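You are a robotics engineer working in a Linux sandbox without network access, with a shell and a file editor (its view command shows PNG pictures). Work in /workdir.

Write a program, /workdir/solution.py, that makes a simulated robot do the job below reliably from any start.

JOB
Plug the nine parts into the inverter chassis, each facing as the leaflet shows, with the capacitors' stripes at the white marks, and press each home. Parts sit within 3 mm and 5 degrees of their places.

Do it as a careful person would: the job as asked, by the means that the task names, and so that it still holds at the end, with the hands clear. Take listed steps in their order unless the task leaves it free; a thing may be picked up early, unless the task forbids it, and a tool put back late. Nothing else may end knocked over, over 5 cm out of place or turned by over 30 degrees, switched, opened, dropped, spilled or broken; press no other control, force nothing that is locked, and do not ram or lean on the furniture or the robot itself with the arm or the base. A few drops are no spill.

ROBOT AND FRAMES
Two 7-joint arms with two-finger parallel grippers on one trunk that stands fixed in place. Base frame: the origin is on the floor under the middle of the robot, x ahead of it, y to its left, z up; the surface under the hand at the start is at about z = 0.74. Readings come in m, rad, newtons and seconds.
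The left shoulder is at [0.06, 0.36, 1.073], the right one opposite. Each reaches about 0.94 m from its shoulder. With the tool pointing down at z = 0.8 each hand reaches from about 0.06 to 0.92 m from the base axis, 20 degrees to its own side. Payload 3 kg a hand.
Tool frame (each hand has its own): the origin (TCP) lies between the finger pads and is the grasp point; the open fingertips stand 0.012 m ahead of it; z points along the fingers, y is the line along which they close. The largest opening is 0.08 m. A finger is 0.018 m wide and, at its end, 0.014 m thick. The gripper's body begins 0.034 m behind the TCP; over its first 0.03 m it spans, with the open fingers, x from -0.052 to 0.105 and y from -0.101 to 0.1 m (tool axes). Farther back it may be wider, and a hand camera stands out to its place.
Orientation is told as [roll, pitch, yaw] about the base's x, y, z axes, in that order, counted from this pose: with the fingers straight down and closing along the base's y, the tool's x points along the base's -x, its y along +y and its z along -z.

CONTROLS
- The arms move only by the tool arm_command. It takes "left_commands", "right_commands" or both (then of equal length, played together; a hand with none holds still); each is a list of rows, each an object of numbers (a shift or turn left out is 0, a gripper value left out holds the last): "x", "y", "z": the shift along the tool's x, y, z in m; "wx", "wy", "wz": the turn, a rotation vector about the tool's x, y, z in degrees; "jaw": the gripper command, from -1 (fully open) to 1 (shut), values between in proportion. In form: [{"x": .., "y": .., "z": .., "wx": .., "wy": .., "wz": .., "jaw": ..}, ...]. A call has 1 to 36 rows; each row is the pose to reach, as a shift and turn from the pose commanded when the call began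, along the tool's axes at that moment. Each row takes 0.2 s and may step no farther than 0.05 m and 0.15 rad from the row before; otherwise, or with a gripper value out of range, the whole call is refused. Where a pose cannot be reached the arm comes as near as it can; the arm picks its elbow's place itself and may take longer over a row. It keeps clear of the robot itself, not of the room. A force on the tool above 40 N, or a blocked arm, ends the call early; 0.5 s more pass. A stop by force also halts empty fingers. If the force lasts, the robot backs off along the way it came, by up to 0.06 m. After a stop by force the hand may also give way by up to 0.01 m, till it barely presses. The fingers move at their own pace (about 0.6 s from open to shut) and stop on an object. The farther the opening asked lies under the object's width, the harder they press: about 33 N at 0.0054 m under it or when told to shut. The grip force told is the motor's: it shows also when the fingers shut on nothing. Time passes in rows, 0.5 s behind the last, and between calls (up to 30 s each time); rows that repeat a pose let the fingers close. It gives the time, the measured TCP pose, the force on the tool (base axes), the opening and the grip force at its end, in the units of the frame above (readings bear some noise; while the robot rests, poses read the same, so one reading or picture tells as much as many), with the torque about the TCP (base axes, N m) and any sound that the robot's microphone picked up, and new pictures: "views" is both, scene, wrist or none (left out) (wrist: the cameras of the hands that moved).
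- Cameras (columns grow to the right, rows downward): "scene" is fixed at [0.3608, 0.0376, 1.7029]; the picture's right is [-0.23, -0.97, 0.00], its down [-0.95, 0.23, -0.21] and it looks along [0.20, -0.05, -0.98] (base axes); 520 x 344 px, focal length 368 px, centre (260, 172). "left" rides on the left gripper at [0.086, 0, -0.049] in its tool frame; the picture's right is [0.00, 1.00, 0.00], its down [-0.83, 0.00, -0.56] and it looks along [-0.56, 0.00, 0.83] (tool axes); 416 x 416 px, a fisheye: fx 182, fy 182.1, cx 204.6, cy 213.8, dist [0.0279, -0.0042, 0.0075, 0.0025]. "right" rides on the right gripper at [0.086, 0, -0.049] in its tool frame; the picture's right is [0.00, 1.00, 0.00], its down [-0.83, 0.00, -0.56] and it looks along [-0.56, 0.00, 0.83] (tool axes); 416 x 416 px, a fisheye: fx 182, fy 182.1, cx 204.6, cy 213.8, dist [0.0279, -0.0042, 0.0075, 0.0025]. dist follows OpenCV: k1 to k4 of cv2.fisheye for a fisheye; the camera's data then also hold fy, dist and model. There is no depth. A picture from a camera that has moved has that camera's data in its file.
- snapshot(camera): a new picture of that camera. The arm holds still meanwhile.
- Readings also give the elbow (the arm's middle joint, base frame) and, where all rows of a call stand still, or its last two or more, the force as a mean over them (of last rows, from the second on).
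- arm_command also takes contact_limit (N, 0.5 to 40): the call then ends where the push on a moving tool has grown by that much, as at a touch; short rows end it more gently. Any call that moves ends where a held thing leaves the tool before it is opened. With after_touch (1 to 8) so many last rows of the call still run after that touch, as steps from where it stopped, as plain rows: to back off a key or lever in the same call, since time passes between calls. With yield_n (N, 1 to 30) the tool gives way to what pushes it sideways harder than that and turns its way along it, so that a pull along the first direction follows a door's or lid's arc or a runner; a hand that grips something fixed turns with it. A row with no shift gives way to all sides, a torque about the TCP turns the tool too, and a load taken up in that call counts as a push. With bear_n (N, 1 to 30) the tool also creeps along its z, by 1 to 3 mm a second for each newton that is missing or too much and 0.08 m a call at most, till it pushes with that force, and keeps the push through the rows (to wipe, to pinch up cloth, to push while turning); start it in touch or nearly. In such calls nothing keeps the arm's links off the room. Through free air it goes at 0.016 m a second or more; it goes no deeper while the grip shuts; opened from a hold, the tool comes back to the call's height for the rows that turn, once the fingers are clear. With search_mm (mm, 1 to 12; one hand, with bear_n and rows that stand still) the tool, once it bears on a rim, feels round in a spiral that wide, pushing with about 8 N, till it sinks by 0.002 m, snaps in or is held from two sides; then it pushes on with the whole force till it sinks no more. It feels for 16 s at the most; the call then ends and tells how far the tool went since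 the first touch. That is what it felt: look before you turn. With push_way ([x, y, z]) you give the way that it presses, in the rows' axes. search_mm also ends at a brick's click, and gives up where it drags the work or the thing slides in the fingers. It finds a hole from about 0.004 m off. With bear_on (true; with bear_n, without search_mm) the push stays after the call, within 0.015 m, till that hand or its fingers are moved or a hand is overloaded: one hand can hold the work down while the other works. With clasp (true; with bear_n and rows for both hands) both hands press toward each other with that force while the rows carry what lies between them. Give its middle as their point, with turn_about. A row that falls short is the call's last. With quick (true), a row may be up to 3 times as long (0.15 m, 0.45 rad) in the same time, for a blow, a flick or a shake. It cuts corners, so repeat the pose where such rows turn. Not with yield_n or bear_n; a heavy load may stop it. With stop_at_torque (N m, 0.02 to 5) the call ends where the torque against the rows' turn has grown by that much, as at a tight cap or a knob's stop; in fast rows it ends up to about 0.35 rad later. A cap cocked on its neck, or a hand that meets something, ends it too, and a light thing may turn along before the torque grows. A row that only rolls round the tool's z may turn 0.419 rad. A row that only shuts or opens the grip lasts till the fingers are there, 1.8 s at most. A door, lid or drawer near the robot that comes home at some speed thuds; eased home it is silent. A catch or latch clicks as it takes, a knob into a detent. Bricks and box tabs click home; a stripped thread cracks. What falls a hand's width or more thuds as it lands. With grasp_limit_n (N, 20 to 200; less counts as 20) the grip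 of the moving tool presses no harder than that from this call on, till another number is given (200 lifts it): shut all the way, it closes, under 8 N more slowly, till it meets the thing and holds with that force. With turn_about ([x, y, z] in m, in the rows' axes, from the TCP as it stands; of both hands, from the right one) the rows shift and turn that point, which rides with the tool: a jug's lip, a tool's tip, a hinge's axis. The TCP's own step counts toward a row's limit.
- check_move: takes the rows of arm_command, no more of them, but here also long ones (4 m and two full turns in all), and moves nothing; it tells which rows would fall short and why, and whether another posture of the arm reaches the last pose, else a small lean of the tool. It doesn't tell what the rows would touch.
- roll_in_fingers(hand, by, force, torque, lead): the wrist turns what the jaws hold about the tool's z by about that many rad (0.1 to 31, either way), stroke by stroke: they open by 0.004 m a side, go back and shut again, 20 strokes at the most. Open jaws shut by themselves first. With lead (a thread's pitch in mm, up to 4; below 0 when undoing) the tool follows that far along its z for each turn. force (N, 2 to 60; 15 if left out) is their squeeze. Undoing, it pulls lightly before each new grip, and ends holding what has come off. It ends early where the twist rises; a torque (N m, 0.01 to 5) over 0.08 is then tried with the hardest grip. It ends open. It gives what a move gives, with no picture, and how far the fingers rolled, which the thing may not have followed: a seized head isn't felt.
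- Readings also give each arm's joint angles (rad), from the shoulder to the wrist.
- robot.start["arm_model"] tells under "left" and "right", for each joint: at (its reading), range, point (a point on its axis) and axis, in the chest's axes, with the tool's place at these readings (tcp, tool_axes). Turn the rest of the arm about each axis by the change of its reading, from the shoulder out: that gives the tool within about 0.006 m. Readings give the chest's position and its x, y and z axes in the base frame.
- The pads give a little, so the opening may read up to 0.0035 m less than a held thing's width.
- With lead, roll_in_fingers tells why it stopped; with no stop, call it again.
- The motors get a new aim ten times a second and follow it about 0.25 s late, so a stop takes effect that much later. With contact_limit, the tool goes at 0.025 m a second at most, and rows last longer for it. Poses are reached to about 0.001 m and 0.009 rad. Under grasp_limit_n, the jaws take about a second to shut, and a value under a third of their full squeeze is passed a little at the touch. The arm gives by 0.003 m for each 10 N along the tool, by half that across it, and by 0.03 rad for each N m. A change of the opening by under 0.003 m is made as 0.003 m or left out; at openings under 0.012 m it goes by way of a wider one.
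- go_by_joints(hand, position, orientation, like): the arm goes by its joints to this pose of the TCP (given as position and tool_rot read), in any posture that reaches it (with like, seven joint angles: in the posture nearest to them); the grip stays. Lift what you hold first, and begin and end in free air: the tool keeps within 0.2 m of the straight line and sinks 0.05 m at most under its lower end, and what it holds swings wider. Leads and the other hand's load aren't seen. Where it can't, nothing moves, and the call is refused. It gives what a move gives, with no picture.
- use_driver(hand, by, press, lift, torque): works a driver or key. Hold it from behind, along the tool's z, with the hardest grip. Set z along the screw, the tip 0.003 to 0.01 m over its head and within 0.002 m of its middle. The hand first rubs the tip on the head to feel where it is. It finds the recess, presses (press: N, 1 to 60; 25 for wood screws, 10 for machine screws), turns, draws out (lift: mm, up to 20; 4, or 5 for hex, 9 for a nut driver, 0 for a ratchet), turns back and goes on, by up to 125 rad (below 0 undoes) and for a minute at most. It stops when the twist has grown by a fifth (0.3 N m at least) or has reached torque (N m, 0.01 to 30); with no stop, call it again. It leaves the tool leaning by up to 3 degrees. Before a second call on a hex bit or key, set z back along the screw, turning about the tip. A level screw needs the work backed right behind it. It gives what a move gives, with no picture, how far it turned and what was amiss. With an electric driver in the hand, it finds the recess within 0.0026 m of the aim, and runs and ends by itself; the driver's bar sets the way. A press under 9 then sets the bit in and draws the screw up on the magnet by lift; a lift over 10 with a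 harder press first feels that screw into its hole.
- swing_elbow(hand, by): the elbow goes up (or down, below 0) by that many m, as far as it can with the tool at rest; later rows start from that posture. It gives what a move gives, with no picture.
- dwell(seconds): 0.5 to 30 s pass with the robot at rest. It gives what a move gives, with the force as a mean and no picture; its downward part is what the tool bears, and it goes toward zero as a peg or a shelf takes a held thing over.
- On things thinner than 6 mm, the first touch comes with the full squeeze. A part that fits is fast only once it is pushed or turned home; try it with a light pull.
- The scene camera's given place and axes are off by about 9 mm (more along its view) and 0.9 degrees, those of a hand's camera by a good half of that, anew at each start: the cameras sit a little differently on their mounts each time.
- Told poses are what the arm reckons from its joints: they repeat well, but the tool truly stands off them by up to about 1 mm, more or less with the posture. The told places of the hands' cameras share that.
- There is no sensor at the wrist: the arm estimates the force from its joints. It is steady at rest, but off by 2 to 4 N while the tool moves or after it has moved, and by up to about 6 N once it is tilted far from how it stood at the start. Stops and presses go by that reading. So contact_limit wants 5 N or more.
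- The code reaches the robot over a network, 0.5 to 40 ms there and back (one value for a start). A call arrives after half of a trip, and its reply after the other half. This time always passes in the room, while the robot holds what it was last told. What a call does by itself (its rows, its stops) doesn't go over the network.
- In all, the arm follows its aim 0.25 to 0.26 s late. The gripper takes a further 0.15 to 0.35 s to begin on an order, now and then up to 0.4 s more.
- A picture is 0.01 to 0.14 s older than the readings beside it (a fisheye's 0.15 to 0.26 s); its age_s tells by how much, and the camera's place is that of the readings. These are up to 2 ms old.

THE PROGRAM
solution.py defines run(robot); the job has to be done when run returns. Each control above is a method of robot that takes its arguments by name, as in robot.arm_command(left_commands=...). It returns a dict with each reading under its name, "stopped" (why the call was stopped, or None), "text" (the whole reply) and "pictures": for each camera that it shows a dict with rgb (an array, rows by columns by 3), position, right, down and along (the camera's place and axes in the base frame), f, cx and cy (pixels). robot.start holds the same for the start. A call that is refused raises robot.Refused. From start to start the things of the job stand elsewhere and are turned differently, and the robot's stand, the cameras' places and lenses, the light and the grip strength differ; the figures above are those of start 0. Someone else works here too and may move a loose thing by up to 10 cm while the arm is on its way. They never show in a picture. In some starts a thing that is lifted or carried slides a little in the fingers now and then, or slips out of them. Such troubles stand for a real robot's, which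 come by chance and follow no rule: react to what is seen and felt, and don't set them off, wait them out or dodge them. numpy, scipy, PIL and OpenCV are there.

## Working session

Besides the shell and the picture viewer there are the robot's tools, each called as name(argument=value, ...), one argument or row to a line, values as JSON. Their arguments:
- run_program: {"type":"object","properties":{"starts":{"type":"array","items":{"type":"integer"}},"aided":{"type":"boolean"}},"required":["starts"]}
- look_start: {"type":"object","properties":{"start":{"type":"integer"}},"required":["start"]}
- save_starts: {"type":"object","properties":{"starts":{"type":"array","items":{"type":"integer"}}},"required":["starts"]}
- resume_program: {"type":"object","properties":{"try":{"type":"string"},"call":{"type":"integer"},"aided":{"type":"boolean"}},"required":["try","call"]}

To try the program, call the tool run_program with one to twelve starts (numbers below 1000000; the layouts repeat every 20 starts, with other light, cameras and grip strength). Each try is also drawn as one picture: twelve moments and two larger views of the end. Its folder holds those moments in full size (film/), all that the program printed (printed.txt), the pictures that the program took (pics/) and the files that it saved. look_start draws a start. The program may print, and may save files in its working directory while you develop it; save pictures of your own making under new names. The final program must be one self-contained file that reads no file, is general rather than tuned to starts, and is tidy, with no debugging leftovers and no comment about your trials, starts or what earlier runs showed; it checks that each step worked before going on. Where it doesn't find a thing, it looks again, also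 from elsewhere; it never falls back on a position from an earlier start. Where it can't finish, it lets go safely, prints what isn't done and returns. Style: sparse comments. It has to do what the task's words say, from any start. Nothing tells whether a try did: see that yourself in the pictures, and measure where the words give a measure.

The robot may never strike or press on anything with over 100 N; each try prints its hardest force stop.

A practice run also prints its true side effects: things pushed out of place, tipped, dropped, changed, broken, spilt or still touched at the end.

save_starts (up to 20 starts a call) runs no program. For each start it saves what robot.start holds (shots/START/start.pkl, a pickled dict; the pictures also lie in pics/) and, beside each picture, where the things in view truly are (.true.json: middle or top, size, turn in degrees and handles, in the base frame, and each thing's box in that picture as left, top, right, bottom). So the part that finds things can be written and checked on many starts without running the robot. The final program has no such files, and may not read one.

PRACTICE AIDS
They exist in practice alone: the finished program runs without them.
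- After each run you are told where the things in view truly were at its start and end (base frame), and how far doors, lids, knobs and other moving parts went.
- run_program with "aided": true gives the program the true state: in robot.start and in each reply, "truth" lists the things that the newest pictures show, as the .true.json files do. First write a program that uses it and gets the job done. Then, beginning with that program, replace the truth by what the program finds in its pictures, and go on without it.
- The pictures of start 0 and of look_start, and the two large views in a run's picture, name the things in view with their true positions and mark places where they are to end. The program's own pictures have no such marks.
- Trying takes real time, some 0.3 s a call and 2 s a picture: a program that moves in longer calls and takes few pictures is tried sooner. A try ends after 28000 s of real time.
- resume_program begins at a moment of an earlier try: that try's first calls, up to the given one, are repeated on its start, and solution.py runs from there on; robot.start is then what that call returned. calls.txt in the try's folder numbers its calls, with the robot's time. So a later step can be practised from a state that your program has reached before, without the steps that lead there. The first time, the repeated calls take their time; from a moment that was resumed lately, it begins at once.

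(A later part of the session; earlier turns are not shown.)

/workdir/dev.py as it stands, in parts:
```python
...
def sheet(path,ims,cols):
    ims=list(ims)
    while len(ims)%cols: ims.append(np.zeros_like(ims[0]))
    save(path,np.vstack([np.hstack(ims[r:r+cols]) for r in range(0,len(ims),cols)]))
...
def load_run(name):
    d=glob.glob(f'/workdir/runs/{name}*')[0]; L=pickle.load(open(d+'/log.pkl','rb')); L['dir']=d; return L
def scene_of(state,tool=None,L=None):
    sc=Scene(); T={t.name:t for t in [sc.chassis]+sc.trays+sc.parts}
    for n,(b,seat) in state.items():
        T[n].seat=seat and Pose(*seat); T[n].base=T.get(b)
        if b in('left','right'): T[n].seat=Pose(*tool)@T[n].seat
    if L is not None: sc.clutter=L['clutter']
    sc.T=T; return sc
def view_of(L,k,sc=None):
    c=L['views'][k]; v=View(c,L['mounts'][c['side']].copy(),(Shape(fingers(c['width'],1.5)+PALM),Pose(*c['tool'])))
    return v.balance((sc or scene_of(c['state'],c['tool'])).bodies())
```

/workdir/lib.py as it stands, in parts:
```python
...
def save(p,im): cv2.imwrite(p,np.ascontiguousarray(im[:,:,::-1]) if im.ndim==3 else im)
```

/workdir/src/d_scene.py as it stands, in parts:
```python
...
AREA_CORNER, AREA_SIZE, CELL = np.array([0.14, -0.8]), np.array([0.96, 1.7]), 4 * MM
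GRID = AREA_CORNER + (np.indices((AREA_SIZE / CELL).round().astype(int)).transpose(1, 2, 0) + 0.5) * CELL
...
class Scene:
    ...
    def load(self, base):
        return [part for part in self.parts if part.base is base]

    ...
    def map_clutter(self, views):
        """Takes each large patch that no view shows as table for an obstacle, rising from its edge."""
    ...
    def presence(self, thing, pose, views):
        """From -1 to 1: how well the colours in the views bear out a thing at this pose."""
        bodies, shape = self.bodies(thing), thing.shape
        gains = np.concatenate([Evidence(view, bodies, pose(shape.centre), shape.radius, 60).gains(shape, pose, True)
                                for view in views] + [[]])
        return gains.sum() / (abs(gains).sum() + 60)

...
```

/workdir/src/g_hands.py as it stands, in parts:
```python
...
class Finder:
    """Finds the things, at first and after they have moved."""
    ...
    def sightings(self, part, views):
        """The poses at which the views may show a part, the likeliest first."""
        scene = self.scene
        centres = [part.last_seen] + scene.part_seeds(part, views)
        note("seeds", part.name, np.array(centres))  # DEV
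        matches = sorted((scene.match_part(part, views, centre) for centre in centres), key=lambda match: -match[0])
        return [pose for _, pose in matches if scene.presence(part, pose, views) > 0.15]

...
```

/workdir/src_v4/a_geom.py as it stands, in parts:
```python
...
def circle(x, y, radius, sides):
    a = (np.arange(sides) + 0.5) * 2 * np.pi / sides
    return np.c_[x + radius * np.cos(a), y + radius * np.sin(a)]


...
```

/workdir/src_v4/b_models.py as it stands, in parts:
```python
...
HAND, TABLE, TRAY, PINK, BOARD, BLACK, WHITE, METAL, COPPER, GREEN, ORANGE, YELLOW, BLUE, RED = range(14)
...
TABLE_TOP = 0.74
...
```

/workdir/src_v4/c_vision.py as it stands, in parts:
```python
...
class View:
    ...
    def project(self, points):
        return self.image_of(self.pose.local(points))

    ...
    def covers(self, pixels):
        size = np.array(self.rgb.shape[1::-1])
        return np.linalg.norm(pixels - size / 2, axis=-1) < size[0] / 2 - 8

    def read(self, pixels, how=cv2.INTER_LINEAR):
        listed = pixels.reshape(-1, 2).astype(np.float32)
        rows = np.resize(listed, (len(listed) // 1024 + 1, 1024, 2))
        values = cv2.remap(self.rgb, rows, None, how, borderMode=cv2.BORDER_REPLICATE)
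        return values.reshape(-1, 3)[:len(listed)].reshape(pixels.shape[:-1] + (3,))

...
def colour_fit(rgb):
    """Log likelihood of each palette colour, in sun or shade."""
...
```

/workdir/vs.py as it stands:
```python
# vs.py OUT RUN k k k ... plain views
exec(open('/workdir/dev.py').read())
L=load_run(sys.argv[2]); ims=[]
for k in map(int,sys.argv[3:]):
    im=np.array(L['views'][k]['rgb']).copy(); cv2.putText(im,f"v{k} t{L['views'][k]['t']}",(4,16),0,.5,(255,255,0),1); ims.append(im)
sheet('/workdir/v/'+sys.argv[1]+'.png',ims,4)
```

```bash
cd /workdir; head -32 runs/024_start96/notes.txt | cut -c1-200; python3 brief.py 024_start96 024_start98 | cut -c1-190; grep -h BUG runs/024*/notes.txt
```

```text
   4.3 v6 calibrate 0.79 [0.73, 0.83, 0.82, 0.72, 0.25] [-3.8 -2.6 4.3 | 0.45 0.17 0.19] [0.5358, 0.0047, 0.7807] 14.28 0.30
   6.2 v6 calibrate 0.79 [0.73, 0.83, 0.82, 0.72, 0.2] [-3.8 -2.6 4.3 | 0.45 0.17 0.20] [0.5358, 0.0047, 0.7807] 14.27 0.31
   8.0 v6 calibrate 0.79 [0.73, 0.83, 0.82, 0.72, 0.3] [-3.8 -2.6 4.3 | 0.45 0.17 0.20] [0.5358, 0.0047, 0.7807] 14.27 0.31
  11.1 v11 calibrate 0.80 [0.78, 0.82, 0.8, 0.8, 0.81] [4.7 -1.3 -2.4 | -0.46 -0.22 0.16] [0.6234, -0.0362, 0.7807] 13.14 0.24
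  13.8 v14 track capacitor tray 0.78 0.99 [1.5 -0.7 1.0 | -0.04 -0.07 0.65] 
  13.8 v14 nest fuse 0.88
  13.8 v14 nest green terminal block -0.98
  13.9 v14 nest first capacitor 0.95
  13.9 v14 nest second capacitor 0.96
  16.2 v17 track module tray 0.78 1.00 [0.2 1.1 0.6 | 0.15 -0.07 -0.72] 
  16.2 v17 nest orange terminal block 0.96
  16.3 v17 nest control module -1.00
  16.3 v17 nest first driver card 0.76
  16.4 v17 nest second driver card 0.91
  16.4 v17 nest relay 0.99
  18.0 v17 seeds green terminal block [[0.5824, 0.2687, 0.7622], [0.642, 0.246, 0.7542], [0.834, 0.246, 0.748], [0.846, -0.102, 0.748], [0.474, -0.018, 0.748]]
  19.1 v17 match green terminal block [(-2171, -3, 80), (-1962, -90, 159), (-3385, 72, 93), (-1636, -20, 76), (-3662, -4, 89), (-1061, -3, 97), (-3226, 157, 22), (-2158, 134, 84), (-3588, -90, 9), (-3
  20.1 v17 match green terminal block [(7155, 90, 1), (7155, 90, 1), (5581, -90, 179), (5590, -90, 179), (6070, -90, 1), (4722, 89, 179), (6062, -90, 1), (3972, -78, 101), (4713, 89, 179), (5563, -90,
  20.9 v17 match green terminal block [(256, -149, 83), (258, 32, 109), (239, -166, 117), (242, -155, 101), (230, 8, 94), (230, 14, 73), (284, 16, 101), (213, -9, 2), (238, 58, 87), (225, -125, 86), (
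  21.6 v17 match green terminal block [(62, -86, 90), (-40, -156, 112), (22, 179, 67), (54, -81, 91), (-1, 45, 76), (33, 99, 90), (32, -122, 74), (-16, -76, 127), (-39, -86, 100), (-31, 94, 100), (23,
  22.0 v17 match green terminal block [(0, 21, 106), (0, -162, 91), (0, -68, 89), (0, 92, 104), (-31, -149, 75), (-26, 145, 103), (-62, 107, 164), (-54, 18, 63), (-1, 21, 74), (0, -159, 74), (0, -159,
  23.4 v20 match green terminal block [(8671, 90, 0), (7353, -90, 0), (5710, -91, 177), (5762, -91, 177), (4917, 89, 176), (5447, -168, 90), (4842, 87, 175), (4866, -99, 103), (4840, 89, 177), (5691, 
  23.4 v20 track green terminal block 0.84 0.99 [-0.0 -0.0 -0.0 | -0.03 0.00 -0.02] 
  23.4 v20 ink green terminal block 1 -0.01 116.38
  23.4 v20 ink green terminal block 1 -0.04 109.65
  23.4 v20 found green terminal block [0.6385, 0.2446, 0.759] 89.93 0.39
  24.0 v20 seeds control module [[0.5793, -0.2507, 0.76], [0.542, -0.246, 0.754], [0.542, -0.282, 0.754], [0.802, -0.338, 0.768], [0.282, -0.046, 0.748]]
  25.6 v20 match control module [(2066, -98, 92), (293, 35, 74), (-1969, -159, 70), (-1436, 89, 92), (-3703, -90, 84), (-1856, -25, 96), (-2321, 96, 95), (-2360, -73, 95), (-12942, -90, 8), (-11616, 8
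  27.1 v20 match control module [(14123, 90, 1), (14125, 90, 1), (14120, 90, 1), (7939, 90, 31), (8080, 90, 31), (10981, 89, 12), (7684, -90, 3), (6402, -86, 9), (4547, 90, 178), (4504, -91, 178), (74
  28.7 v20 match control module [(14079, 90, 1), (8932, 89, 28), (7601, 90, 33), (7872, -91, 0), (9686, 95, 12), (5795, -94, 16), (4538, -91, 35), (5500, -90, 23), (4588, 89, 178), (4574, -91, 178), (
  29.9 v20 match control module [(1403, -137, 79), (1309, 0, 89), (1511, 53, 75), (1588, -45, 102), (1493, -137, 104), (1217, -143, 99), (1342, -77, 91), (1213, -146, 86), (1434, -66, 75), (1460, 68, 
  30.6 v20 match control module [(0, 0, 0), (0, 0, 45), (0, 0, 45), (0, 0, 90), (0, 0, 90), (0, 0, 90), (0, 0, 90), (0, 180, 180), (0, 0, 180), (0, 180, 180), (0, 180, 0)]
== 024_start96 v118 end None
v20 found green terminal block [0.6385, 0.2446, 0.759] 89.93 0.39
v23 found control module [0.5325, -0.2635, 0.7529] 89.77 0.61
v30 EVENT sabotage orange terminal block 0.67 [0.6989, -0.0713, 0.8209]
v30 TROUBLE orange terminal block sabotage 
v30 EVENT dropped orange terminal block [0.6972, -0.0112, 0.8205]
v36 found orange terminal block [0.6331, -0.0604, 0.7885] -174.85 89.49
v36 plan orange terminal block left 15.37 [-0.0, 0.0105, 0.0237] 34.49 55.00 32.20 42.20 None [0.386, 0.106, 0.74] [0.0, 0.0, 1.0] 
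v40 track orange terminal block 0.87 0.98 [-2.6 -0.7 -0.7 | 0.40 0.04 -0.29] 
v46 EVENT sabotage first driver card 0.00 [0.6379, -0.2052, 0.8481]
v46 TROUBLE first driver card sabotage 
v46 EVENT dropped first driver card [0.6368, -0.1499, 0.8479]
v52 found first driver card [0.6613, -0.191, 0.7605] -110.96 89.75
v52 plan first driver card right 36.78 [0.0, -0.011, 0.014] 0.29 0.00 43.60 53.60 None [0.3816, -0.1938, 0.7449] [0.0, -1.0, 0.0] 
v55 plan first driver card left 36.53 [-0.0051, -0.0136, 0.0225] 30.11 60.00 45.00 55.00 None [0.3907, -0.1613, 0.7619] [-1.0, 0.0, 0.0] 
v56 TROUBLE first driver card the fingers didn't close on it as planned 
v62 found first driver card [0.399, -0.1832, 0.7464] -60.30 89.71
v62 plan first driver card right 36.85 [-0.0099, -0.0149, 0.0225] 50.14 40.00 45.00 55.00 None [0.3813, -0.1933, 0.7619] [-1.0, 0.0, 0.0] 
v63 TROUBLE first driver card the fingers didn't close on it as planned 
v69 found first driver card [0.3965, -0.1843, 0.7463] -60.38 89.68
v69 plan first driver card right 37.00 [0.0001, -0.0155, 0.0225] 34.97 55.00 45.00 55.00 None [0.3818, -0.1943, 0.7619] [1.0, 0.0, 0.0] 
v70 TROUBLE first driver card the fingers didn't close on it as planned 
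v76 found first driver card [0.3924, -0.1866, 0.7464] -60.33 89.71
v76 plan first driver card left 38.08 [-0.0051, -0.0136, 0.0225] 30.06 60.00 45.00 55.00 None [0.3907, -0.1613, 0.7619] [-1.0, 0.0, 0.0] 
v79 plan first driver card right 9.87 [-0.0075, -0.0005, 0.0436] 59.62 29.87 10.90 20.90 chassis [0.6319, -0.036, 0.7813] [-0.0, -0.0, 1.0] 
v89 EVENT sabotage first capacitor 0.22 [0.645, 0.145, 0.8389]
v89 TROUBLE first capacitor sabotage 
v89 EVENT dropped first capacitor [0.611, 0.0968, 0.8388]
v95 found first capacitor [0.6372, 0.0833, 0.7588] -2.85 88.63
v95 plan first capacitor left 25.86 [-0.0026, 0.0015, 0.014] 2.53 0.00 34.60 44.60 None [0.3987, 0.1277, 0.7572] [-0.9, 0.5, 0.0] 
v98 plan first capacitor left 17.85 [-0.002, 0.0011, 0.0279] 39.09 35.69 34.60 44.60 None [0.3862, 0.1135, 0.7404] [-0.3, 0.0, 1.0] 
v101 track first capacitor 0.58 0.93 [-3.2 7.8 -1.2 | 4.64 -0.53 -8.99] other
v102 track first capacitor 0.42 0.81 [1.0 -1.5 0.2 | -0.52 -2.27 -0.24] 
v102 TROUBLE first capacitor the first capacitor isn't where it was 
v108 found first capacitor [0.3888, 0.1047, 0.7611] -82.00 0.24
v110 held first capacitor 0.64 [-0.4 0.3 -5.1 | 0.10 -0.84 -0.02] 0.14 [-0.8 -0.2 -0.7 | -0.07 0.59 0.07] [140.0 20.0 50.0 | 8.02 36.67 -1.15]
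v111 track chassis 0.53 0.77 [-0.2 0.1 0.7 | -0.04 0.05 0.02] 
== 024_start98 v177 end None
v20 found green terminal block [0.4781, 0.2678, 0.7547] -149.52 1.03
v23 found control module [0.5058, -0.3015, 0.7589] -126.95 0.91
v24 EVENT sabotage fuse 0.48 [0.5684, 0.1, 0.8198]
v24 TROUBLE fuse sabotage 
v24 EVENT dropped fuse [0.5774, 0.0415, 0.8206]
v30 track fuse 0.43 0.92 [-0.1 0.2 -0.3 | 0.09 -0.86 -0.06] 
v33 track fuse 0.29 0.27 [-0.3 -0.1 0.1 | 0.16 -0.90 1.28] 
v36 track fuse 0.40 0.90 [0.2 -0.2 0.7 | 0.19 -0.78 0.06] 
v39 track fuse 0.41 0.99 [-0.0 0.0 0.0 | -0.21 0.30 -0.09] 
v45 track fuse 0.34 0.99 [-0.0 0.2 0.0 | 0.13 0.29 0.64] 
v48 track fuse 0.36 0.99 [-0.3 0.6 0.7 | -0.21 1.31 0.70] 
v51 track fuse 0.41 0.91 [0.0 0.2 0.1 | -0.55 0.74 -0.84] 
v54 track fuse 0.35 0.99 [-0.0 -0.2 0.0 | -0.07 0.47 0.01] 
v60 track fuse 0.25 0.84 [-0.0 -0.0 -0.0 | 0.08 1.11 1.80] 
v63 track fuse 0.24 0.62 [0.2 0.2 0.0 | 0.11 -0.30 -0.25] 
v66 track fuse 0.25 0.99 [-0.1 0.4 -0.3 | 0.09 -1.08 -0.65] 
v69 track fuse 0.15 0.86 [-0.7 0.8 -0.3 | -0.10 2.04 -2.48] 
v75 track fuse 0.44 0.99 [0.1 0.0 0.0 | -0.72 0.01 -0.29] 
v78 track fuse 0.38 0.99 [0.1 0.6 0.3 | 0.33 -0.38 1.17] 
v81 track fuse 0.29 0.99 [0.1 0.0 -0.2 | 0.08 -0.41 -0.17] 
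v84 track fuse 0.39 0.99 [-0.0 0.4 0.1 | 0.12 -1.11 0.49] 
v90 track fuse 0.24 0.99 [-0.0 -0.2 -0.2 | 0.07 0.54 -0.84] 
v93 track fuse 0.20 0.91 [0.0 0.1 0.7 | 0.04 0.50 0.10] 
v96 track fuse 0.25 0.99 [-0.3 -0.3 0.1 | -0.16 -0.69 -0.28] 
v99 track fuse 0.35 1.00 [0.2 0.2 -0.5 | 0.04 0.73 0.33] 
v105 track fuse 0.29 0.59 [-0.2 0.0 0.2 | 0.01 0.39 0.20] 
v108 track fuse 0.00 0.00 [0.0 0.0 0.0 | 0.00 0.00 0.00] 
v108 TROUBLE fuse the left arm stopped in row 16 (left hand): the force on the tool passed its limit at 40 N (the readings are from after the stop); the commanded pose is now the meas
v114 track fuse 0.25 1.00 [-0.2 0.3 0.4 | 0.13 -0.37 1.03] 
v117 track fuse 0.25 0.99 [-0.0 -0.1 0.0 | -0.09 0.10 -0.12] 
v120 track fuse 0.23 1.00 [-0.1 0.0 0.2 | -0.68 0.47 -0.72] 
v123 track fuse 0.29 0.85 [-0.4 0.8 -0.9 | 0.34 2.32 1.73] 
v129 track fuse 0.58 0.84 [0.2 -0.4 -0.4 | 0.07 -1.05 -0.04] 
v129 found fuse [0.5707, 0.098, 0.7485] -135.75 0.51
v130 track fuse 0.45 0.77 [-0.2 -0.4 -0.0 | 0.14 0.29 2.40] 
v133 EVENT sabotage green terminal block 0.55 [0.5504, 0.1387, 0.8237]
v133 TROUBLE green terminal block sabotage 
v133 EVENT dropped green terminal block [0.5778, 0.0867, 0.8234]
v139 found green terminal block [0.5599, 0.1018, 0.7501] -170.38 89.66
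v139 plan green terminal block left 26.07 [0.0, -0.007, 0.018] 0.39 0.00 22.00 32.00 None [0.4109, 0.5463, 0.7478] [0.0, -1.0, 0.0] 
v142 track green terminal block 0.78 0.99 [3.8 0.1 -0.3 | -0.72 0.59 -0.67] other
v142 plan green terminal block left 11.57 [0.0, -0.0079, 0.0263] 50.53 39.97 22.00 32.00 chassis [0.6041, 0.0391, 0.7823] [-0.0, -0.0, 1.0] 
v144 track chassis 0.65 -0.10 [0.2 -1.6 -0.7 | -0.16 0.37 0.16] 
v145 track chassis 0.65 -0.11 [-0.4 -0.7 -0.8 | -0.07 0.29 -0.13] 
v153 EVENT sabotage first driver card 1.00 [0.507, -0.0058, 0.8385]
v153 TROUBLE first driver card sabotage 
v153 EVENT dropped first driver card [0.5062, -0.0065, 0.8385]
v159 found first driver card [0.5131, -0.0074, 0.8122] 178.52 17.91
```

View /workdir/runs/024_start96/film.png

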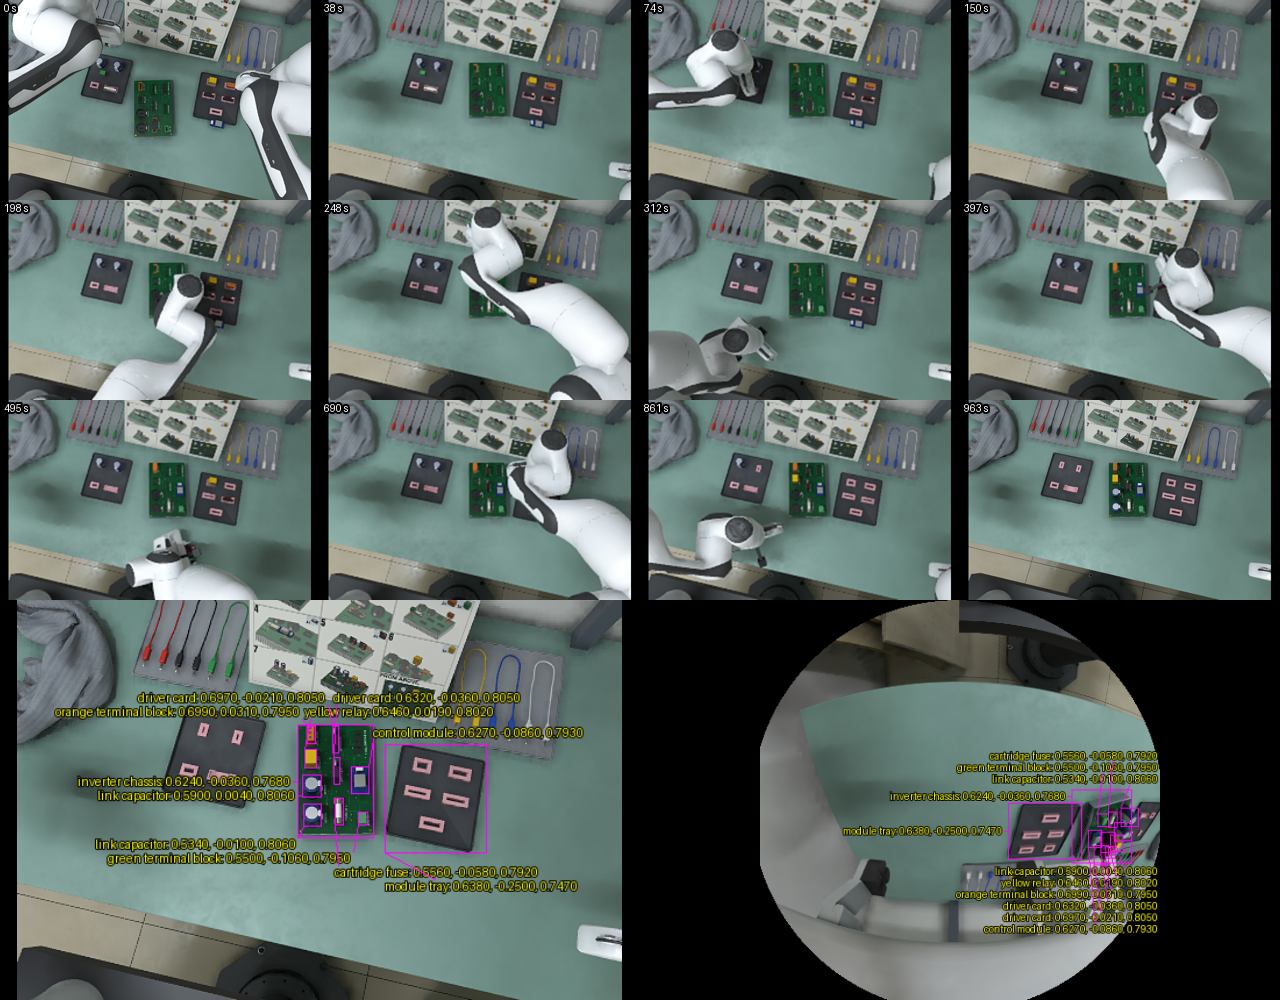

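```bash
cd /workdir && cat ov.py; cat dev.py | head -60; python3 - <<'E'
import pickle, numpy as np
L=pickle.load(open('runs/024_start98/log.pkl','rb'))
for k in list(range(100,113)):
    v=L['views'][k]; print(k, v['side'], v['t'], np.round(v['tool'][0],3), np.round(np.degrees(np.arctan2(v['tool'][1][1,0],v['tool'][1][0,0]))), v['state']['fuse'][1] and np.round(v['state']['fuse'][1][0],3))
E
grep -n "v10[2-9] " runs/024_start98/notes.txt | cut -c1-200; python3 vs.py f98 024_start98 28 29 30 127 128 129 106 107 108 109 110 111
```

```text
# ov.py OUT RUN:view:part ... overlays with the state before and after that view
exec(open('/workdir/dev.py').read())
ims=[]
for a in sys.argv[2:]:
    r,k,name=a.split(':'); k=int(k); L=load_run(r); c=L['views'][k]
    sc=scene_of(c['state'],c['tool']); v=view_of(L,k,sc); name=[n for n in sc.T if name in n][0]; t=sc.T[name]
    if c['state'][name][0] in('left','right'):
        t.base=type('A',(Arm,),{'pose':Pose(*c['tool']),'__init__':lambda s:None})(); t.seat=Pose(*c['state'][name][1])
    ims.append(overlay(v,t.shape,t.pose,sc.bodies(t),400,1.5))
    if t in sc.bases: sc.track_base(t,[v],1)
    elif t.held: sc.track_held(t,v)
    else:
        if t.base is not None: sc.track_base(t.base,[v],1)
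        t.undisturbed=t.base is t.holder and t.nest.is_near(t.seat,3*MM,5); sc.track_part(t,[v],1)
    print(NOTES[-1][7:]); ims.append(overlay(v,t.shape,t.pose,sc.bodies(t),400,1.5))
sheet('/workdir/v/'+sys.argv[1]+'.png',ims,4 if len(ims)>2 else 2)
import glob,pickle,json,time,os,sys
exec(''.join(open(f).read() for f in sorted(glob.glob('/workdir/src/[a-z]_*.py'))))
from lib import save
def truth_of(n):
    T={}
    for c in('scene','left','right'):
        for t in json.load(open(f'/workdir/shots/{n}/pics/000_{c}.true.json'))['things']: T[(t['name'],tuple(t['centre']))]=t
    return list(T.values())
def overlay(v,sh,pose,others,size=350,pad=1.15,gamma=.7):
    e=Edges(v,sh,pose,others,1.5); px=v.project(pose(e.points)); al=v.project(pose(sh.corners)); c=(al.min(0)+al.max(0))/2; h=np.ptp(al,axis=0).max()/2*pad; s=size/2/h
    M=np.array([[s,0,size/2-s*c[0]],[0,s,size/2-s*c[1]]]); im=cv2.warpAffine(v.rgb,M,(size,size),flags=cv2.INTER_CUBIC)
    im=np.clip(255*(np.maximum(im,0)/np.percentile(im,99.5))**gamma,0,255).astype(np.uint8)
    for p in px@M[:,:2].T+M[:,2]: cv2.circle(im,(int(round(p[0])),int(round(p[1]))),1 if size>500 else 0,(0,255,255),-1)
    return im
def sheet(path,ims,cols):
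    ims=list(ims)
    while len(ims)%cols: ims.append(np.zeros_like(ims[0]))
    save(path,np.vstack([np.hstack(ims[r:r+cols]) for r in range(0,len(ims),cols)]))
wrap=lambda a:(a+180)%360-180
QUIET=True
def load_run(name):
    d=glob.glob(f'/workdir/runs/{name}*')[0]; L=pickle.load(open(d+'/log.pkl','rb')); L['dir']=d; return L
def scene_of(state,tool=None,L=None):
    sc=Scene(); T={t.name:t for t in [sc.chassis]+sc.trays+sc.parts}
    for n,(b,seat) in state.items():
        T[n].seat=seat and Pose(*seat); T[n].base=T.get(b)
        if b in('left','right'): T[n].seat=Pose(*tool)@T[n].seat
    if L is not None: sc.clutter=L['clutter']
    sc.T=T; return sc
def view_of(L,k,sc=None):
    c=L['views'][k]; v=View(c,L['mounts'][c['side']].copy(),(Shape(fingers(c['width'],1.5)+PALM),Pose(*c['tool'])))
    return v.balance((sc or scene_of(c['state'],c['tool'])).bodies())
100 left 640.9 [0.619 0.5   0.969] 34.0 None
101 left 645.3 [0.621 0.5   0.97 ] 149.0 None
102 left 649.7 [0.619 0.5   0.97 ] -96.0 None
103 left 657.3 [0.603 0.548 0.834] -91.0 [0.603 0.548 0.78 ]
104 left 662.1 [0.604 0.548 0.859] 154.0 [0.603 0.548 0.78 ]
105 left 667.2 [0.603 0.549 0.846] 39.0 [0.603 0.548 0.78 ]
106 left 676.9 [0.776 0.546 0.895] 35.0 [0.806 0.555 0.769]
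107 left 681.9 [0.776 0.547 0.852] 150.0 [0.806 0.555 0.769]
108 left 687.6 [0.776 0.547 0.824] -95.0 [0.806 0.555 0.769]
109 right 709.9 [ 0.513 -0.009  0.899] 148.0 None
110 right 714.2 [ 0.513 -0.009  0.9  ] -97.0 None
111 right 718.6 [ 0.514 -0.01   0.9  ] 18.0 None
112 left 735.8 [0.758 0.117 0.829] -129.0 [0.813 0.097 0.775]
235: 187.3 v102 seeds fuse [[0.5774, 0.0415, 0.8206], [0.742, 0.478, 0.748], [0.67, 0.498, 0.748], [0.57, 0.594, 0.748], [0.602, 0.542, 0.748]]
236: 188.3 v102 match fuse [(-13, -81, 119), (-22, -89, 97), (-23, 91, 48), (-24, 91, 148), (-33, 95, 71), (-35, -83, 138), (-37, -88, 41), (-39, 94, 111), (-19, -81, 62), (-19, 99, 62), (-19, 99, 118
237: 189.4 v102 match fuse [(2019, -94, 89), (2271, 89, 12), (1848, 99, 67), (1905, 72, 103), (1955, -109, 119), (1922, 71, 114), (1981, -101, 28), (1908, 70, 36), (2192, 92, 169), (2192, -87, 169), (
238: 190.5 v102 match fuse [(2184, 171, 86), (1932, -180, 38), (1990, -163, 117), (2049, 178, 57), (1980, 174, 166), (2181, -8, 152), (1939, -161, 2), (2089, -7, 82), (2146, 171, 94), (2146, -9, 94), 
239: 191.6 v102 match fuse [(2148, 110, 158), (2001, 116, 110), (1948, -64, 111), (2033, -59, 32), (1891, 122, 71), (1950, 128, 24), (2161, 111, 64), (1959, 94, 153), (2145, 112, 116), (2141, -68, 116
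240: 192.6 v102 match fuse [(2349, -27, 65), (2281, 150, 8), (2457, -39, 11), (2174, 133, 66), (2202, -39, 172), (2227, -53, 133), (2293, 134, 134), (2352, 125, 89), (2478, -48, 166), (2482, 132, 166)
241: 194.0 v105 match fuse [(2393, 34, 94), (2680, -164, 120), (2222, -136, 68), (2406, -167, 53), (1922, 44, 99), (2242, -137, 118), (1850, 36, 72), (1921, -127, 116), (2863, -164, 60), (2836, 16, 60
242: 194.1 v105 track fuse 0.29 0.59 [-0.2 0.0 0.2 | 0.01 0.39 0.20] 
243: 194.3 v105 seeds fuse [[0.5774, 0.0415, 0.8206], [0.738, 0.47, 0.748], [0.782, 0.486, 0.748], [0.846, 0.562, 0.748], [0.822, 0.546, 0.748]]
244: 195.0 v105 match fuse [(0, 0, 0), (0, 0, 45), (0, 0, 45), (0, 0, 90), (0, 0, 90), (0, 0, 90), (0, 0, 90), (0, 0, 135), (0, 0, 180), (0, 180, 180), (0, 180, 0)]
245: 196.2 v105 match fuse [(1256, -97, 81), (1535, 94, 61), (1746, -82, 67), (1258, -127, 91), (1650, 92, 120), (1642, 98, 142), (1368, 100, 129), (1352, 94, 28), (1819, -84, 113), (1752, 96, 111), (
246: 197.3 v105 match fuse [(532, 27, 77), (600, 25, 142), (579, -151, 70), (597, -151, 106), (520, -149, 157), (491, 36, 117), (308, 43, 114), (881, -170, 101), (786, -156, 68), (762, 25, 69), (762, 
247: 198.5 v105 match fuse [(1590, 53, 103), (1453, -149, 107), (1428, 176, 81), (1419, 170, 100), (1439, -117, 146), (1270, 53, 146), (1185, 34, 33), (1483, -120, 36), (1466, 6, 89), (1516, -175, 89)
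248: 199.5 v105 match fuse [(1827, 38, 64), (1719, -117, 66), (1727, 134, 84), (1930, 105, 123), (1639, 16, 111), (1661, -158, 102), (1844, 108, 57), (1668, -110, 109), (1919, 104, 55), (1922, -76, 55
249: 200.5 v108 match fuse [(0, -120, 39), (0, 54, 162), (0, -143, 130), (0, 55, 75), (-433, -131, 144), (-2745, -121, 50), (-1745, 54, 117), (-1649, 67, 100), (0, -120, 141), (0, 60, 141), (0, 60, 39
250: 200.5 v108 track fuse 0.00 0.00 [0.0 0.0 0.0 | 0.00 0.00 0.00] 
251: 200.7 v108 seeds fuse [[0.5774, 0.0415, 0.8206], [0.55, 0.198, 0.761], [0.562, 0.274, 0.7625], [0.534, 0.278, 0.7529], [0.886, 0.214, 0.748]]
252: 201.3 v108 match fuse [(0, 0, 90), (0, 40, 90), (0, 60, 0), (0, 60, 45), (0, 60, 45), (0, 60, 90), (0, 60, 90), (0, 60, 135), (0, 0, 90), (0, 180, 90), (0, 180, 90)]
253: 202.3 v108 match fuse [(84, 92, 86), (87, -91, 75), (84, -87, 48), (98, 95, 96), (93, 96, 33), (89, 98, 47), (64, -89, 16), (87, 95, 16), (90, -91, 9), (90, 89, 9), (75, 91, 83), (75, -89, 83), (
254: 203.2 v108 match fuse [(86, -67, 89), (81, -101, 114), (-83, -80, 162), (97, -86, 46), (87, 110, 46), (87, -103, 121), (84, 110, 107), (95, 119, 135), (87, -83, 134), (87, 97, 134), (87, 97, 46)]
255: 204.1 v108 match fuse [(93, -48, 51), (96, -50, 26), (74, 97, 98), (69, -76, 158), (98, -66, 160), (72, 97, 67), (98, -65, 77), (65, 86, 41), (99, -64, 22), (99, 116, 22), (99, 116, 158)]
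256: 204.9 v108 match fuse [(138, -23, 164), (153, 30, 88), (201, -4, 8), (107, -1, 130), (164, 173, 9), (129, 5, 77), (125, -172, 137), (164, 172, 141), (205, -4, 172), (205, 176, 172), (205, 176, 8)
257: 205.1 v108 TROUBLE fuse the left arm stopped in row 16 (left hand): the force on the tool passed its limit at 40 N (the readings are from after the stop); the commanded pose is now the measured o
```

View /workdir/v/f98.png

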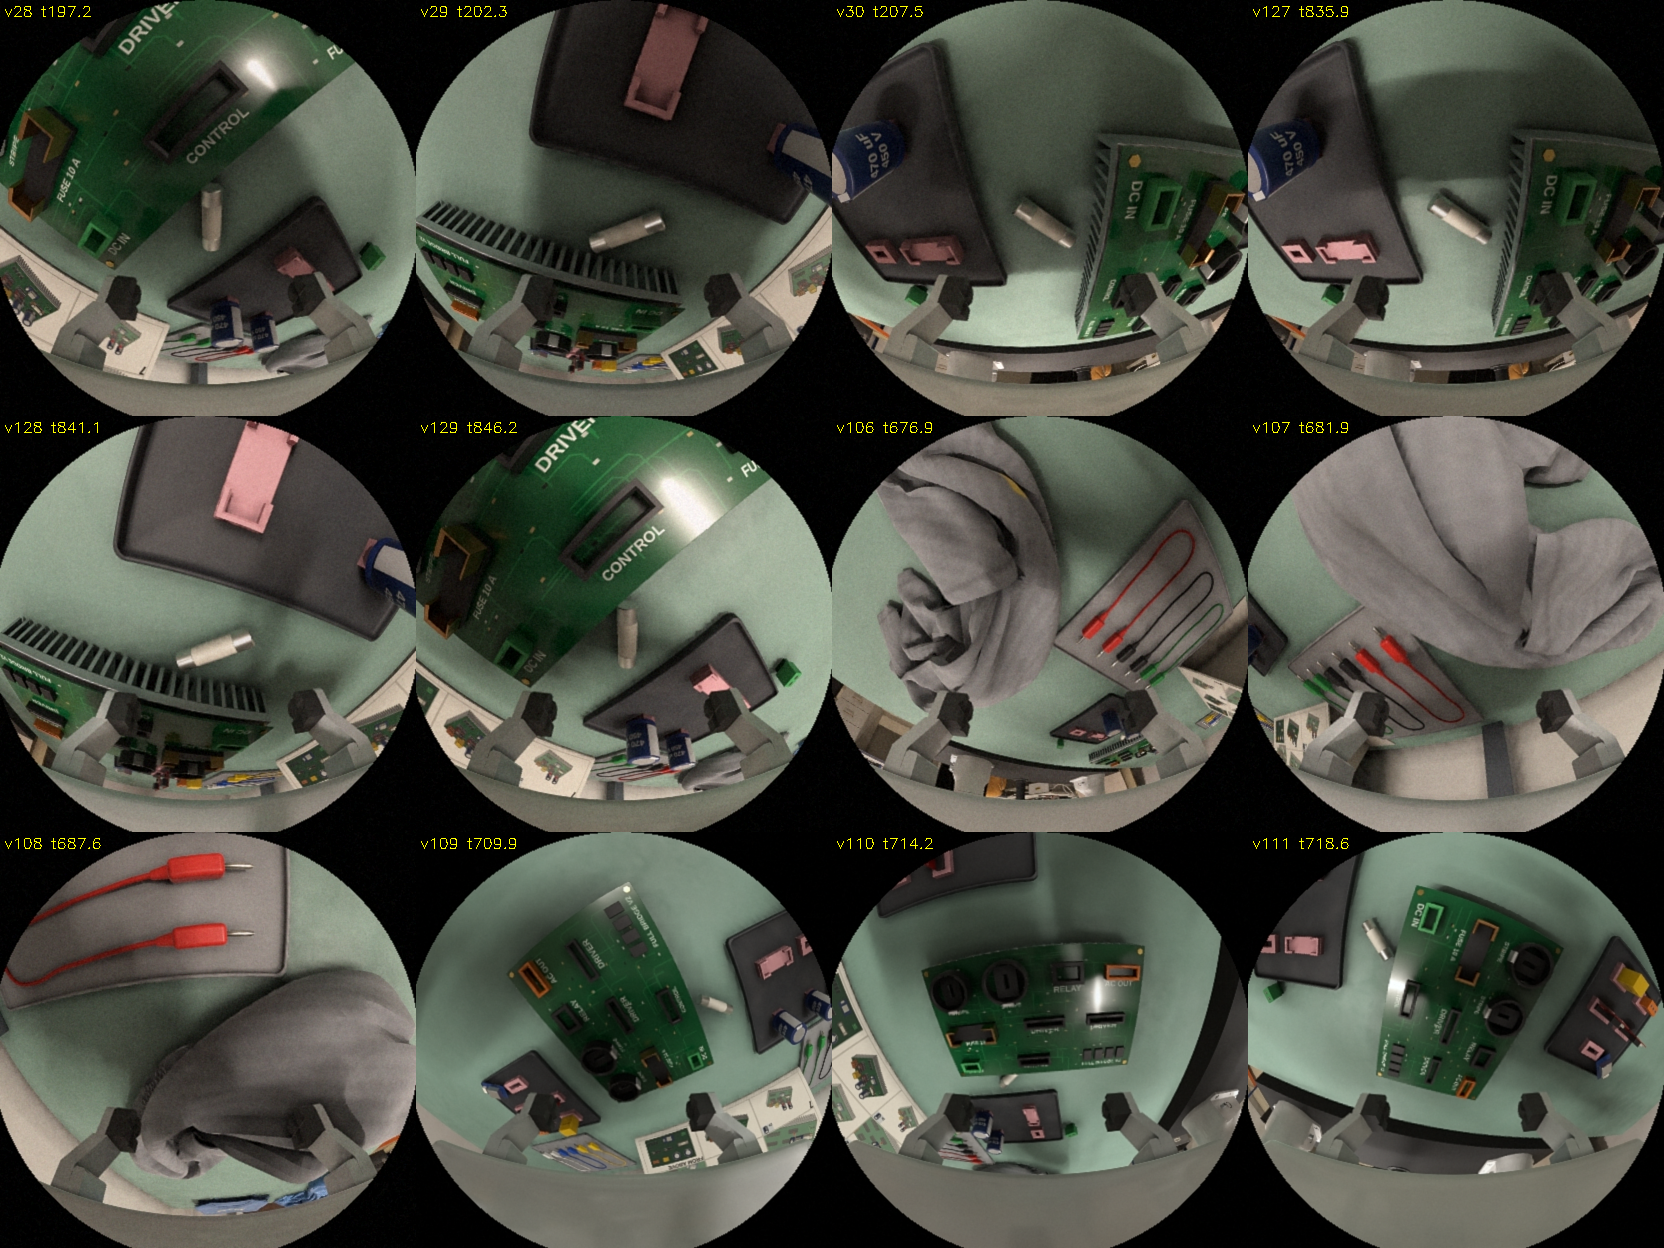

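```bash
cd /workdir && awk '$2>680 && $2<712' runs/024_start98/calls.txt; cat > t15.py <<'E'
exec(open('/workdir/dev.py').read())
L=load_run('024_start98')
def sight(ks):
    c=L['views'][ks[-1]]; st=dict(c['state']); st['fuse']=(None,None)
    sc=scene_of(st,c['tool'],L); views=[view_of(L,k,sc) for k in ks]
    f=Finder.__new__(Finder); f.scene=sc; p=sc.T['fuse']; p.last_seen=np.array([0.5774,0.0415,0.8206])
    for pose in f.sightings(p,views): print(ks, pose(p.shape.centre).round(3), round(sc.presence(p,pose,views),2))
for ks in ([100,101,102],[103,104,105],[106,107,108]): sight(ks)
im=np.uint8(np.clip(L['clutter']/0.28*255*2,0,255)); im=cv2.applyColorMap(im,cv2.COLORMAP_JET)[...,::-1].copy()
for x,y in [(0.776,0.547),(0.603,0.548)]:
    cv2.circle(im,(int((y+0.8)/CELL),int((x-0.14)/CELL)),3,(255,255,255),-1)
save('/workdir/v/cl.png',cv2.resize(im[::-1,::-1],None,fx=3,fy=3))
E
OMP_NUM_THREADS=1 python3 t15.py
```

```text
237 681.9 s arm_command
238 681.9 s snapshot
239 687.6 s arm_command
240 687.7 s snapshot
241 696.6 s arm_command
242 698.7 s dwell
243 700.0 s arm_command
244 702.0 s dwell
245 705.9 s arm_command
246 709.9 s arm_command
247 709.9 s snapshot
[100, 101, 102] [0.603 0.548 0.78 ] 0.98
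[100, 101, 102] [0.74  0.462 0.766] 0.98
[100, 101, 102] [0.663 0.517 0.765] 0.98
[100, 101, 102] [0.589 0.602 0.77 ] 0.98
[103, 104, 105] [0.789 0.56  0.769] 0.98
[103, 104, 105] [0.736 0.467 0.754] 0.59
[103, 104, 105] [0.819 0.569 0.764] 0.97
[103, 104, 105] [0.77  0.483 0.772] 0.63
[106, 107, 108] [0.901 0.221 0.748] 0.73
[106, 107, 108] [0.538 0.274 0.751] 0.66
[106, 107, 108] [0.559 0.21  0.763] 0.42
[106, 107, 108] [0.555 0.286 0.763] 0.53
```

View /workdir/runs/024_start98/film.png

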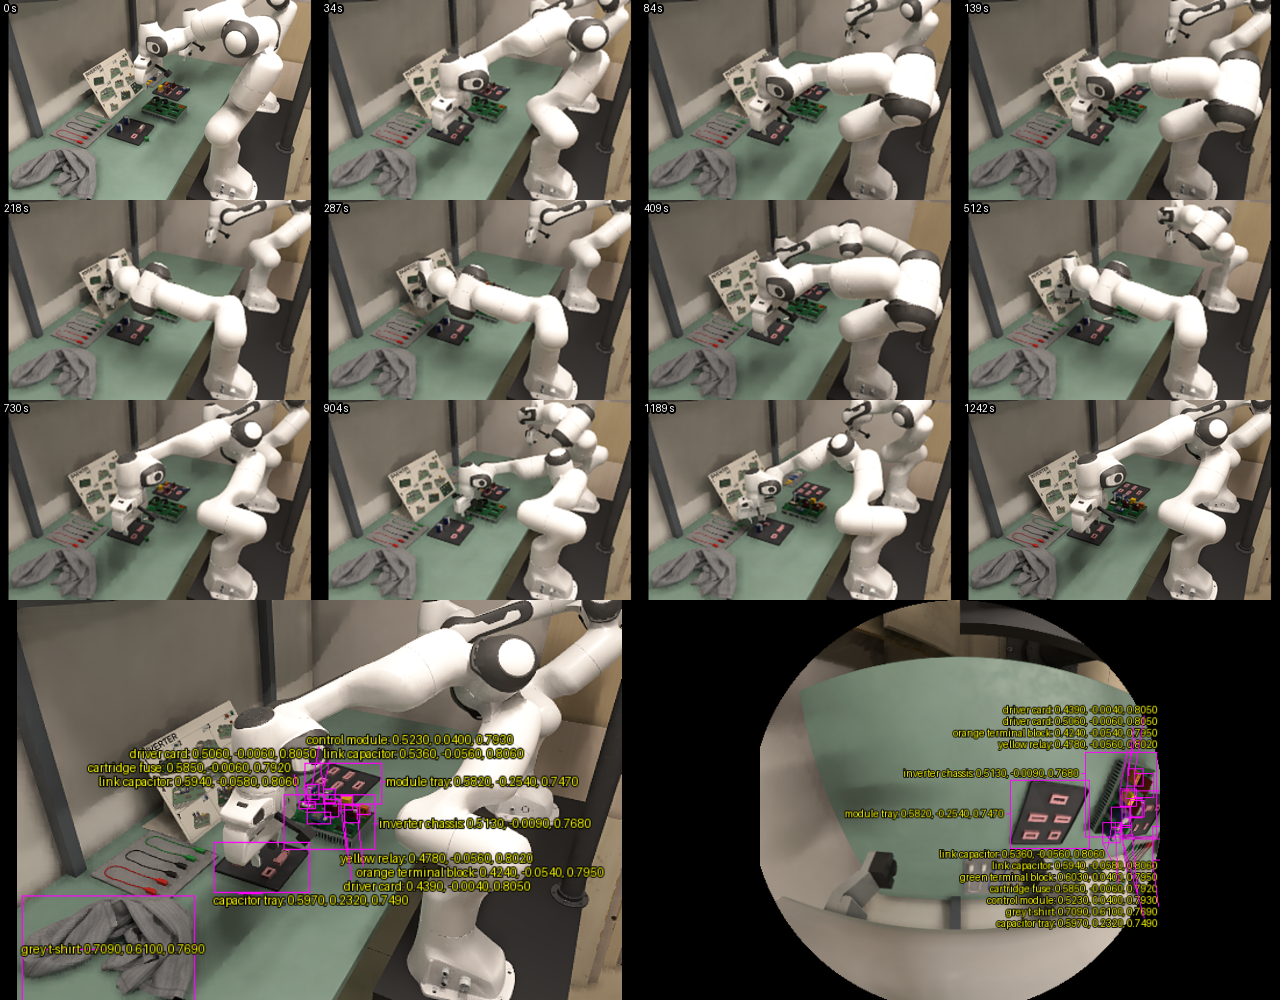

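View /workdir/v/cl.png

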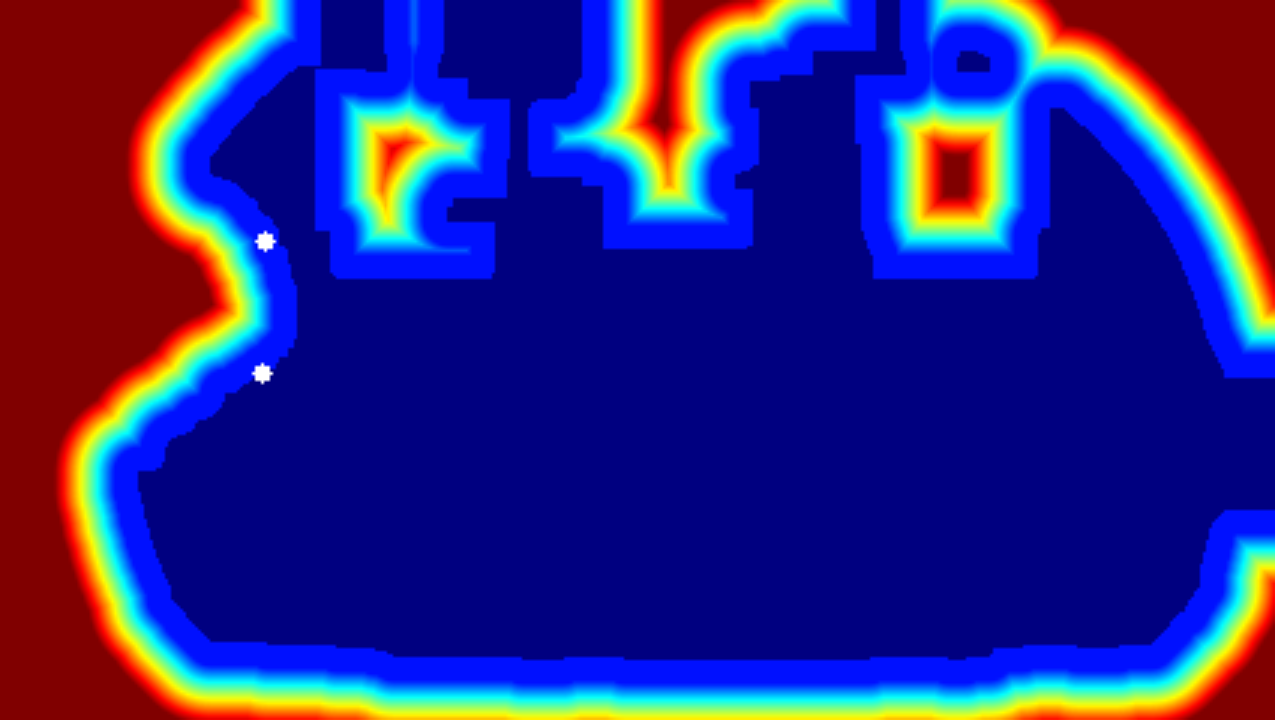

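```bash
cd /workdir && python3 - <<'E'
import json,glob
for n in range(0,20):
    T={}
    for f in glob.glob(f'shots/{n}/pics/*.true.json'):
        for t in json.load(open(f))['things']: T.setdefault(t['name'],t)
    l=T.get('inverter leaflet'); 
    print(n, l and (l['centre'], l.get('size')), T['inverter chassis']['centre'], [k for k in T if 'plug' not in k and k not in ('inverter leaflet',)][9:])
E
ls runs | tr '\n' ' '; du -sh runs
```

```text
0 None [0.563, 0.045, 0.768] ['capacitor tray']
1 None [0.615, 0.153, 0.768] ['module tray']
2 None [0.65, -0.007, 0.768] ['module tray']
3 None [0.557, -0.04, 0.768] ['capacitor tray']
4 None [0.53, 0.144, 0.768] ['capacitor tray']
5 None [0.599, -0.072, 0.768] ['capacitor tray']
6 None [0.638, 0.047, 0.768] ['module tray']
7 None [0.565, 0.142, 0.768] []
8 None [0.516, -0.011, 0.768] ['capacitor tray']
9 None [0.584, 0.09, 0.768] ['capacitor tray']
10 None [0.571, 0.141, 0.768] ['module tray']
11 None [0.647, 0.109, 0.768] ['capacitor tray']
12 None [0.488, 0.117, 0.768] ['module tray']
13 None [0.599, 0.025, 0.768] ['capacitor tray']
14 None [0.539, -0.057, 0.768] ['capacitor tray']
15 None [0.589, 0.057, 0.768] ['module tray']
16 None [0.536, 0.004, 0.768] ['module tray']
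17 None [0.607, 0.086, 0.768] ['module tray']
18 None [0.513, -0.009, 0.768] []
19 None [0.605, 0.137, 0.768] ['capacitor tray']
002_start6 003_start0 004_start0 005_start13 006_start13 007_start13 008_start1 009_start1 010_start13 011_start21 011_start23 011_start24 011_start31 012_start13 013_start13 014_start41 014_start43 015_start40 015_start42 015_start45 015_start46 015_start47 015_start48 015_start49 015_start50 015_start52 015_start54 015_start55 015_start56 016_start64 016_start71 016_start73 016_start77 016_start78 016_start79 017_start60 017_start61 017_start62 017_start63 017_start65 017_start66 017_start67 017_start68 017_start69 017_start70 017_start72 017_start74 018_start64 019_start64 020_start63 020_start66 020_start68 020_start72 021_start64 022_start66 022_start68 022_start80 022_start82 022_start84 022_start85 022_start87 022_start89 022_start91 022_start93 022_start95 022_start97 023_start81 023_start83 023_start86 023_start90 024_start88 024_start92 024_start94 024_start96 024_start98 024_start99 6.1G	runs
```

```bash
cd /workdir && cat > t16.py <<'E'
# clutter maps over a top-down mosaic
exec(open('/workdir/dev.py').read())
ims=[]
for r in sys.argv[2:]:
    L=load_run(r); c=L['views'][18]; st=dict(c['state'])
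    for n in ('green terminal block','control module'): st[n]=(None,None)
    sc=scene_of(st,c['tool']); views=[view_of(L,k,sc) for k in range(18)]
    spots=np.c_[GRID.reshape(-1,2),np.full(GRID.size//2,TABLE_TOP)]
    pics=[];votes=0;seen=0
    for v in views:
        px=v.project(spots); ok=v.covers(px)&(np.linalg.norm(spots-v.pose.p,axis=1)<0.6); rgb=v.read(px); f=colour_fit(rgb)
        pics.append(np.where(ok[:,None],rgb,np.nan)); votes=votes+(ok&(f[:,TABLE]>f[:,[HAND,WHITE,METAL]].max(1)+2)); seen=seen+ok
    im=np.nan_to_num(np.nanmedian(pics,0)).reshape(GRID.shape[:2]+(3,)).clip(0,255).astype(np.uint8)
    sc.map_clutter(views)
    for lev,col in((0.001,(255,255,0)),(0.05,(255,128,0)),(0.15,(255,0,0))):
        cs,_=cv2.findContours(np.uint8(sc.clutter>lev),cv2.RETR_LIST,cv2.CHAIN_APPROX_NONE); cv2.drawContours(im,cs,-1,col,1)
    vv=cv2.applyColorMap(np.uint8(np.clip(votes.reshape(GRID.shape[:2])*40,0,255)),cv2.COLORMAP_VIRIDIS)[...,::-1]
    a=np.ascontiguousarray(im[::-1,::-1]); cv2.putText(a,r,(4,230),0,.5,(255,255,255),1)
    ims+= [a,vv[::-1,::-1]]
sheet('/workdir/v/'+sys.argv[1]+'.png',ims,4)
E
OMP_NUM_THREADS=1 python3 t16.py cl 024_start98 024_start88 024_start92 024_start94 024_start99 022_start80 022_start82 022_start91 022_start85 023_start83 2>&1 | grep -v Warn | tail
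```

```text
  im=np.nan_to_num(np.nanmedian(pics,0)).reshape(GRID.shape[:2]+(3,)).clip(0,255).astype(np.uint8)
```

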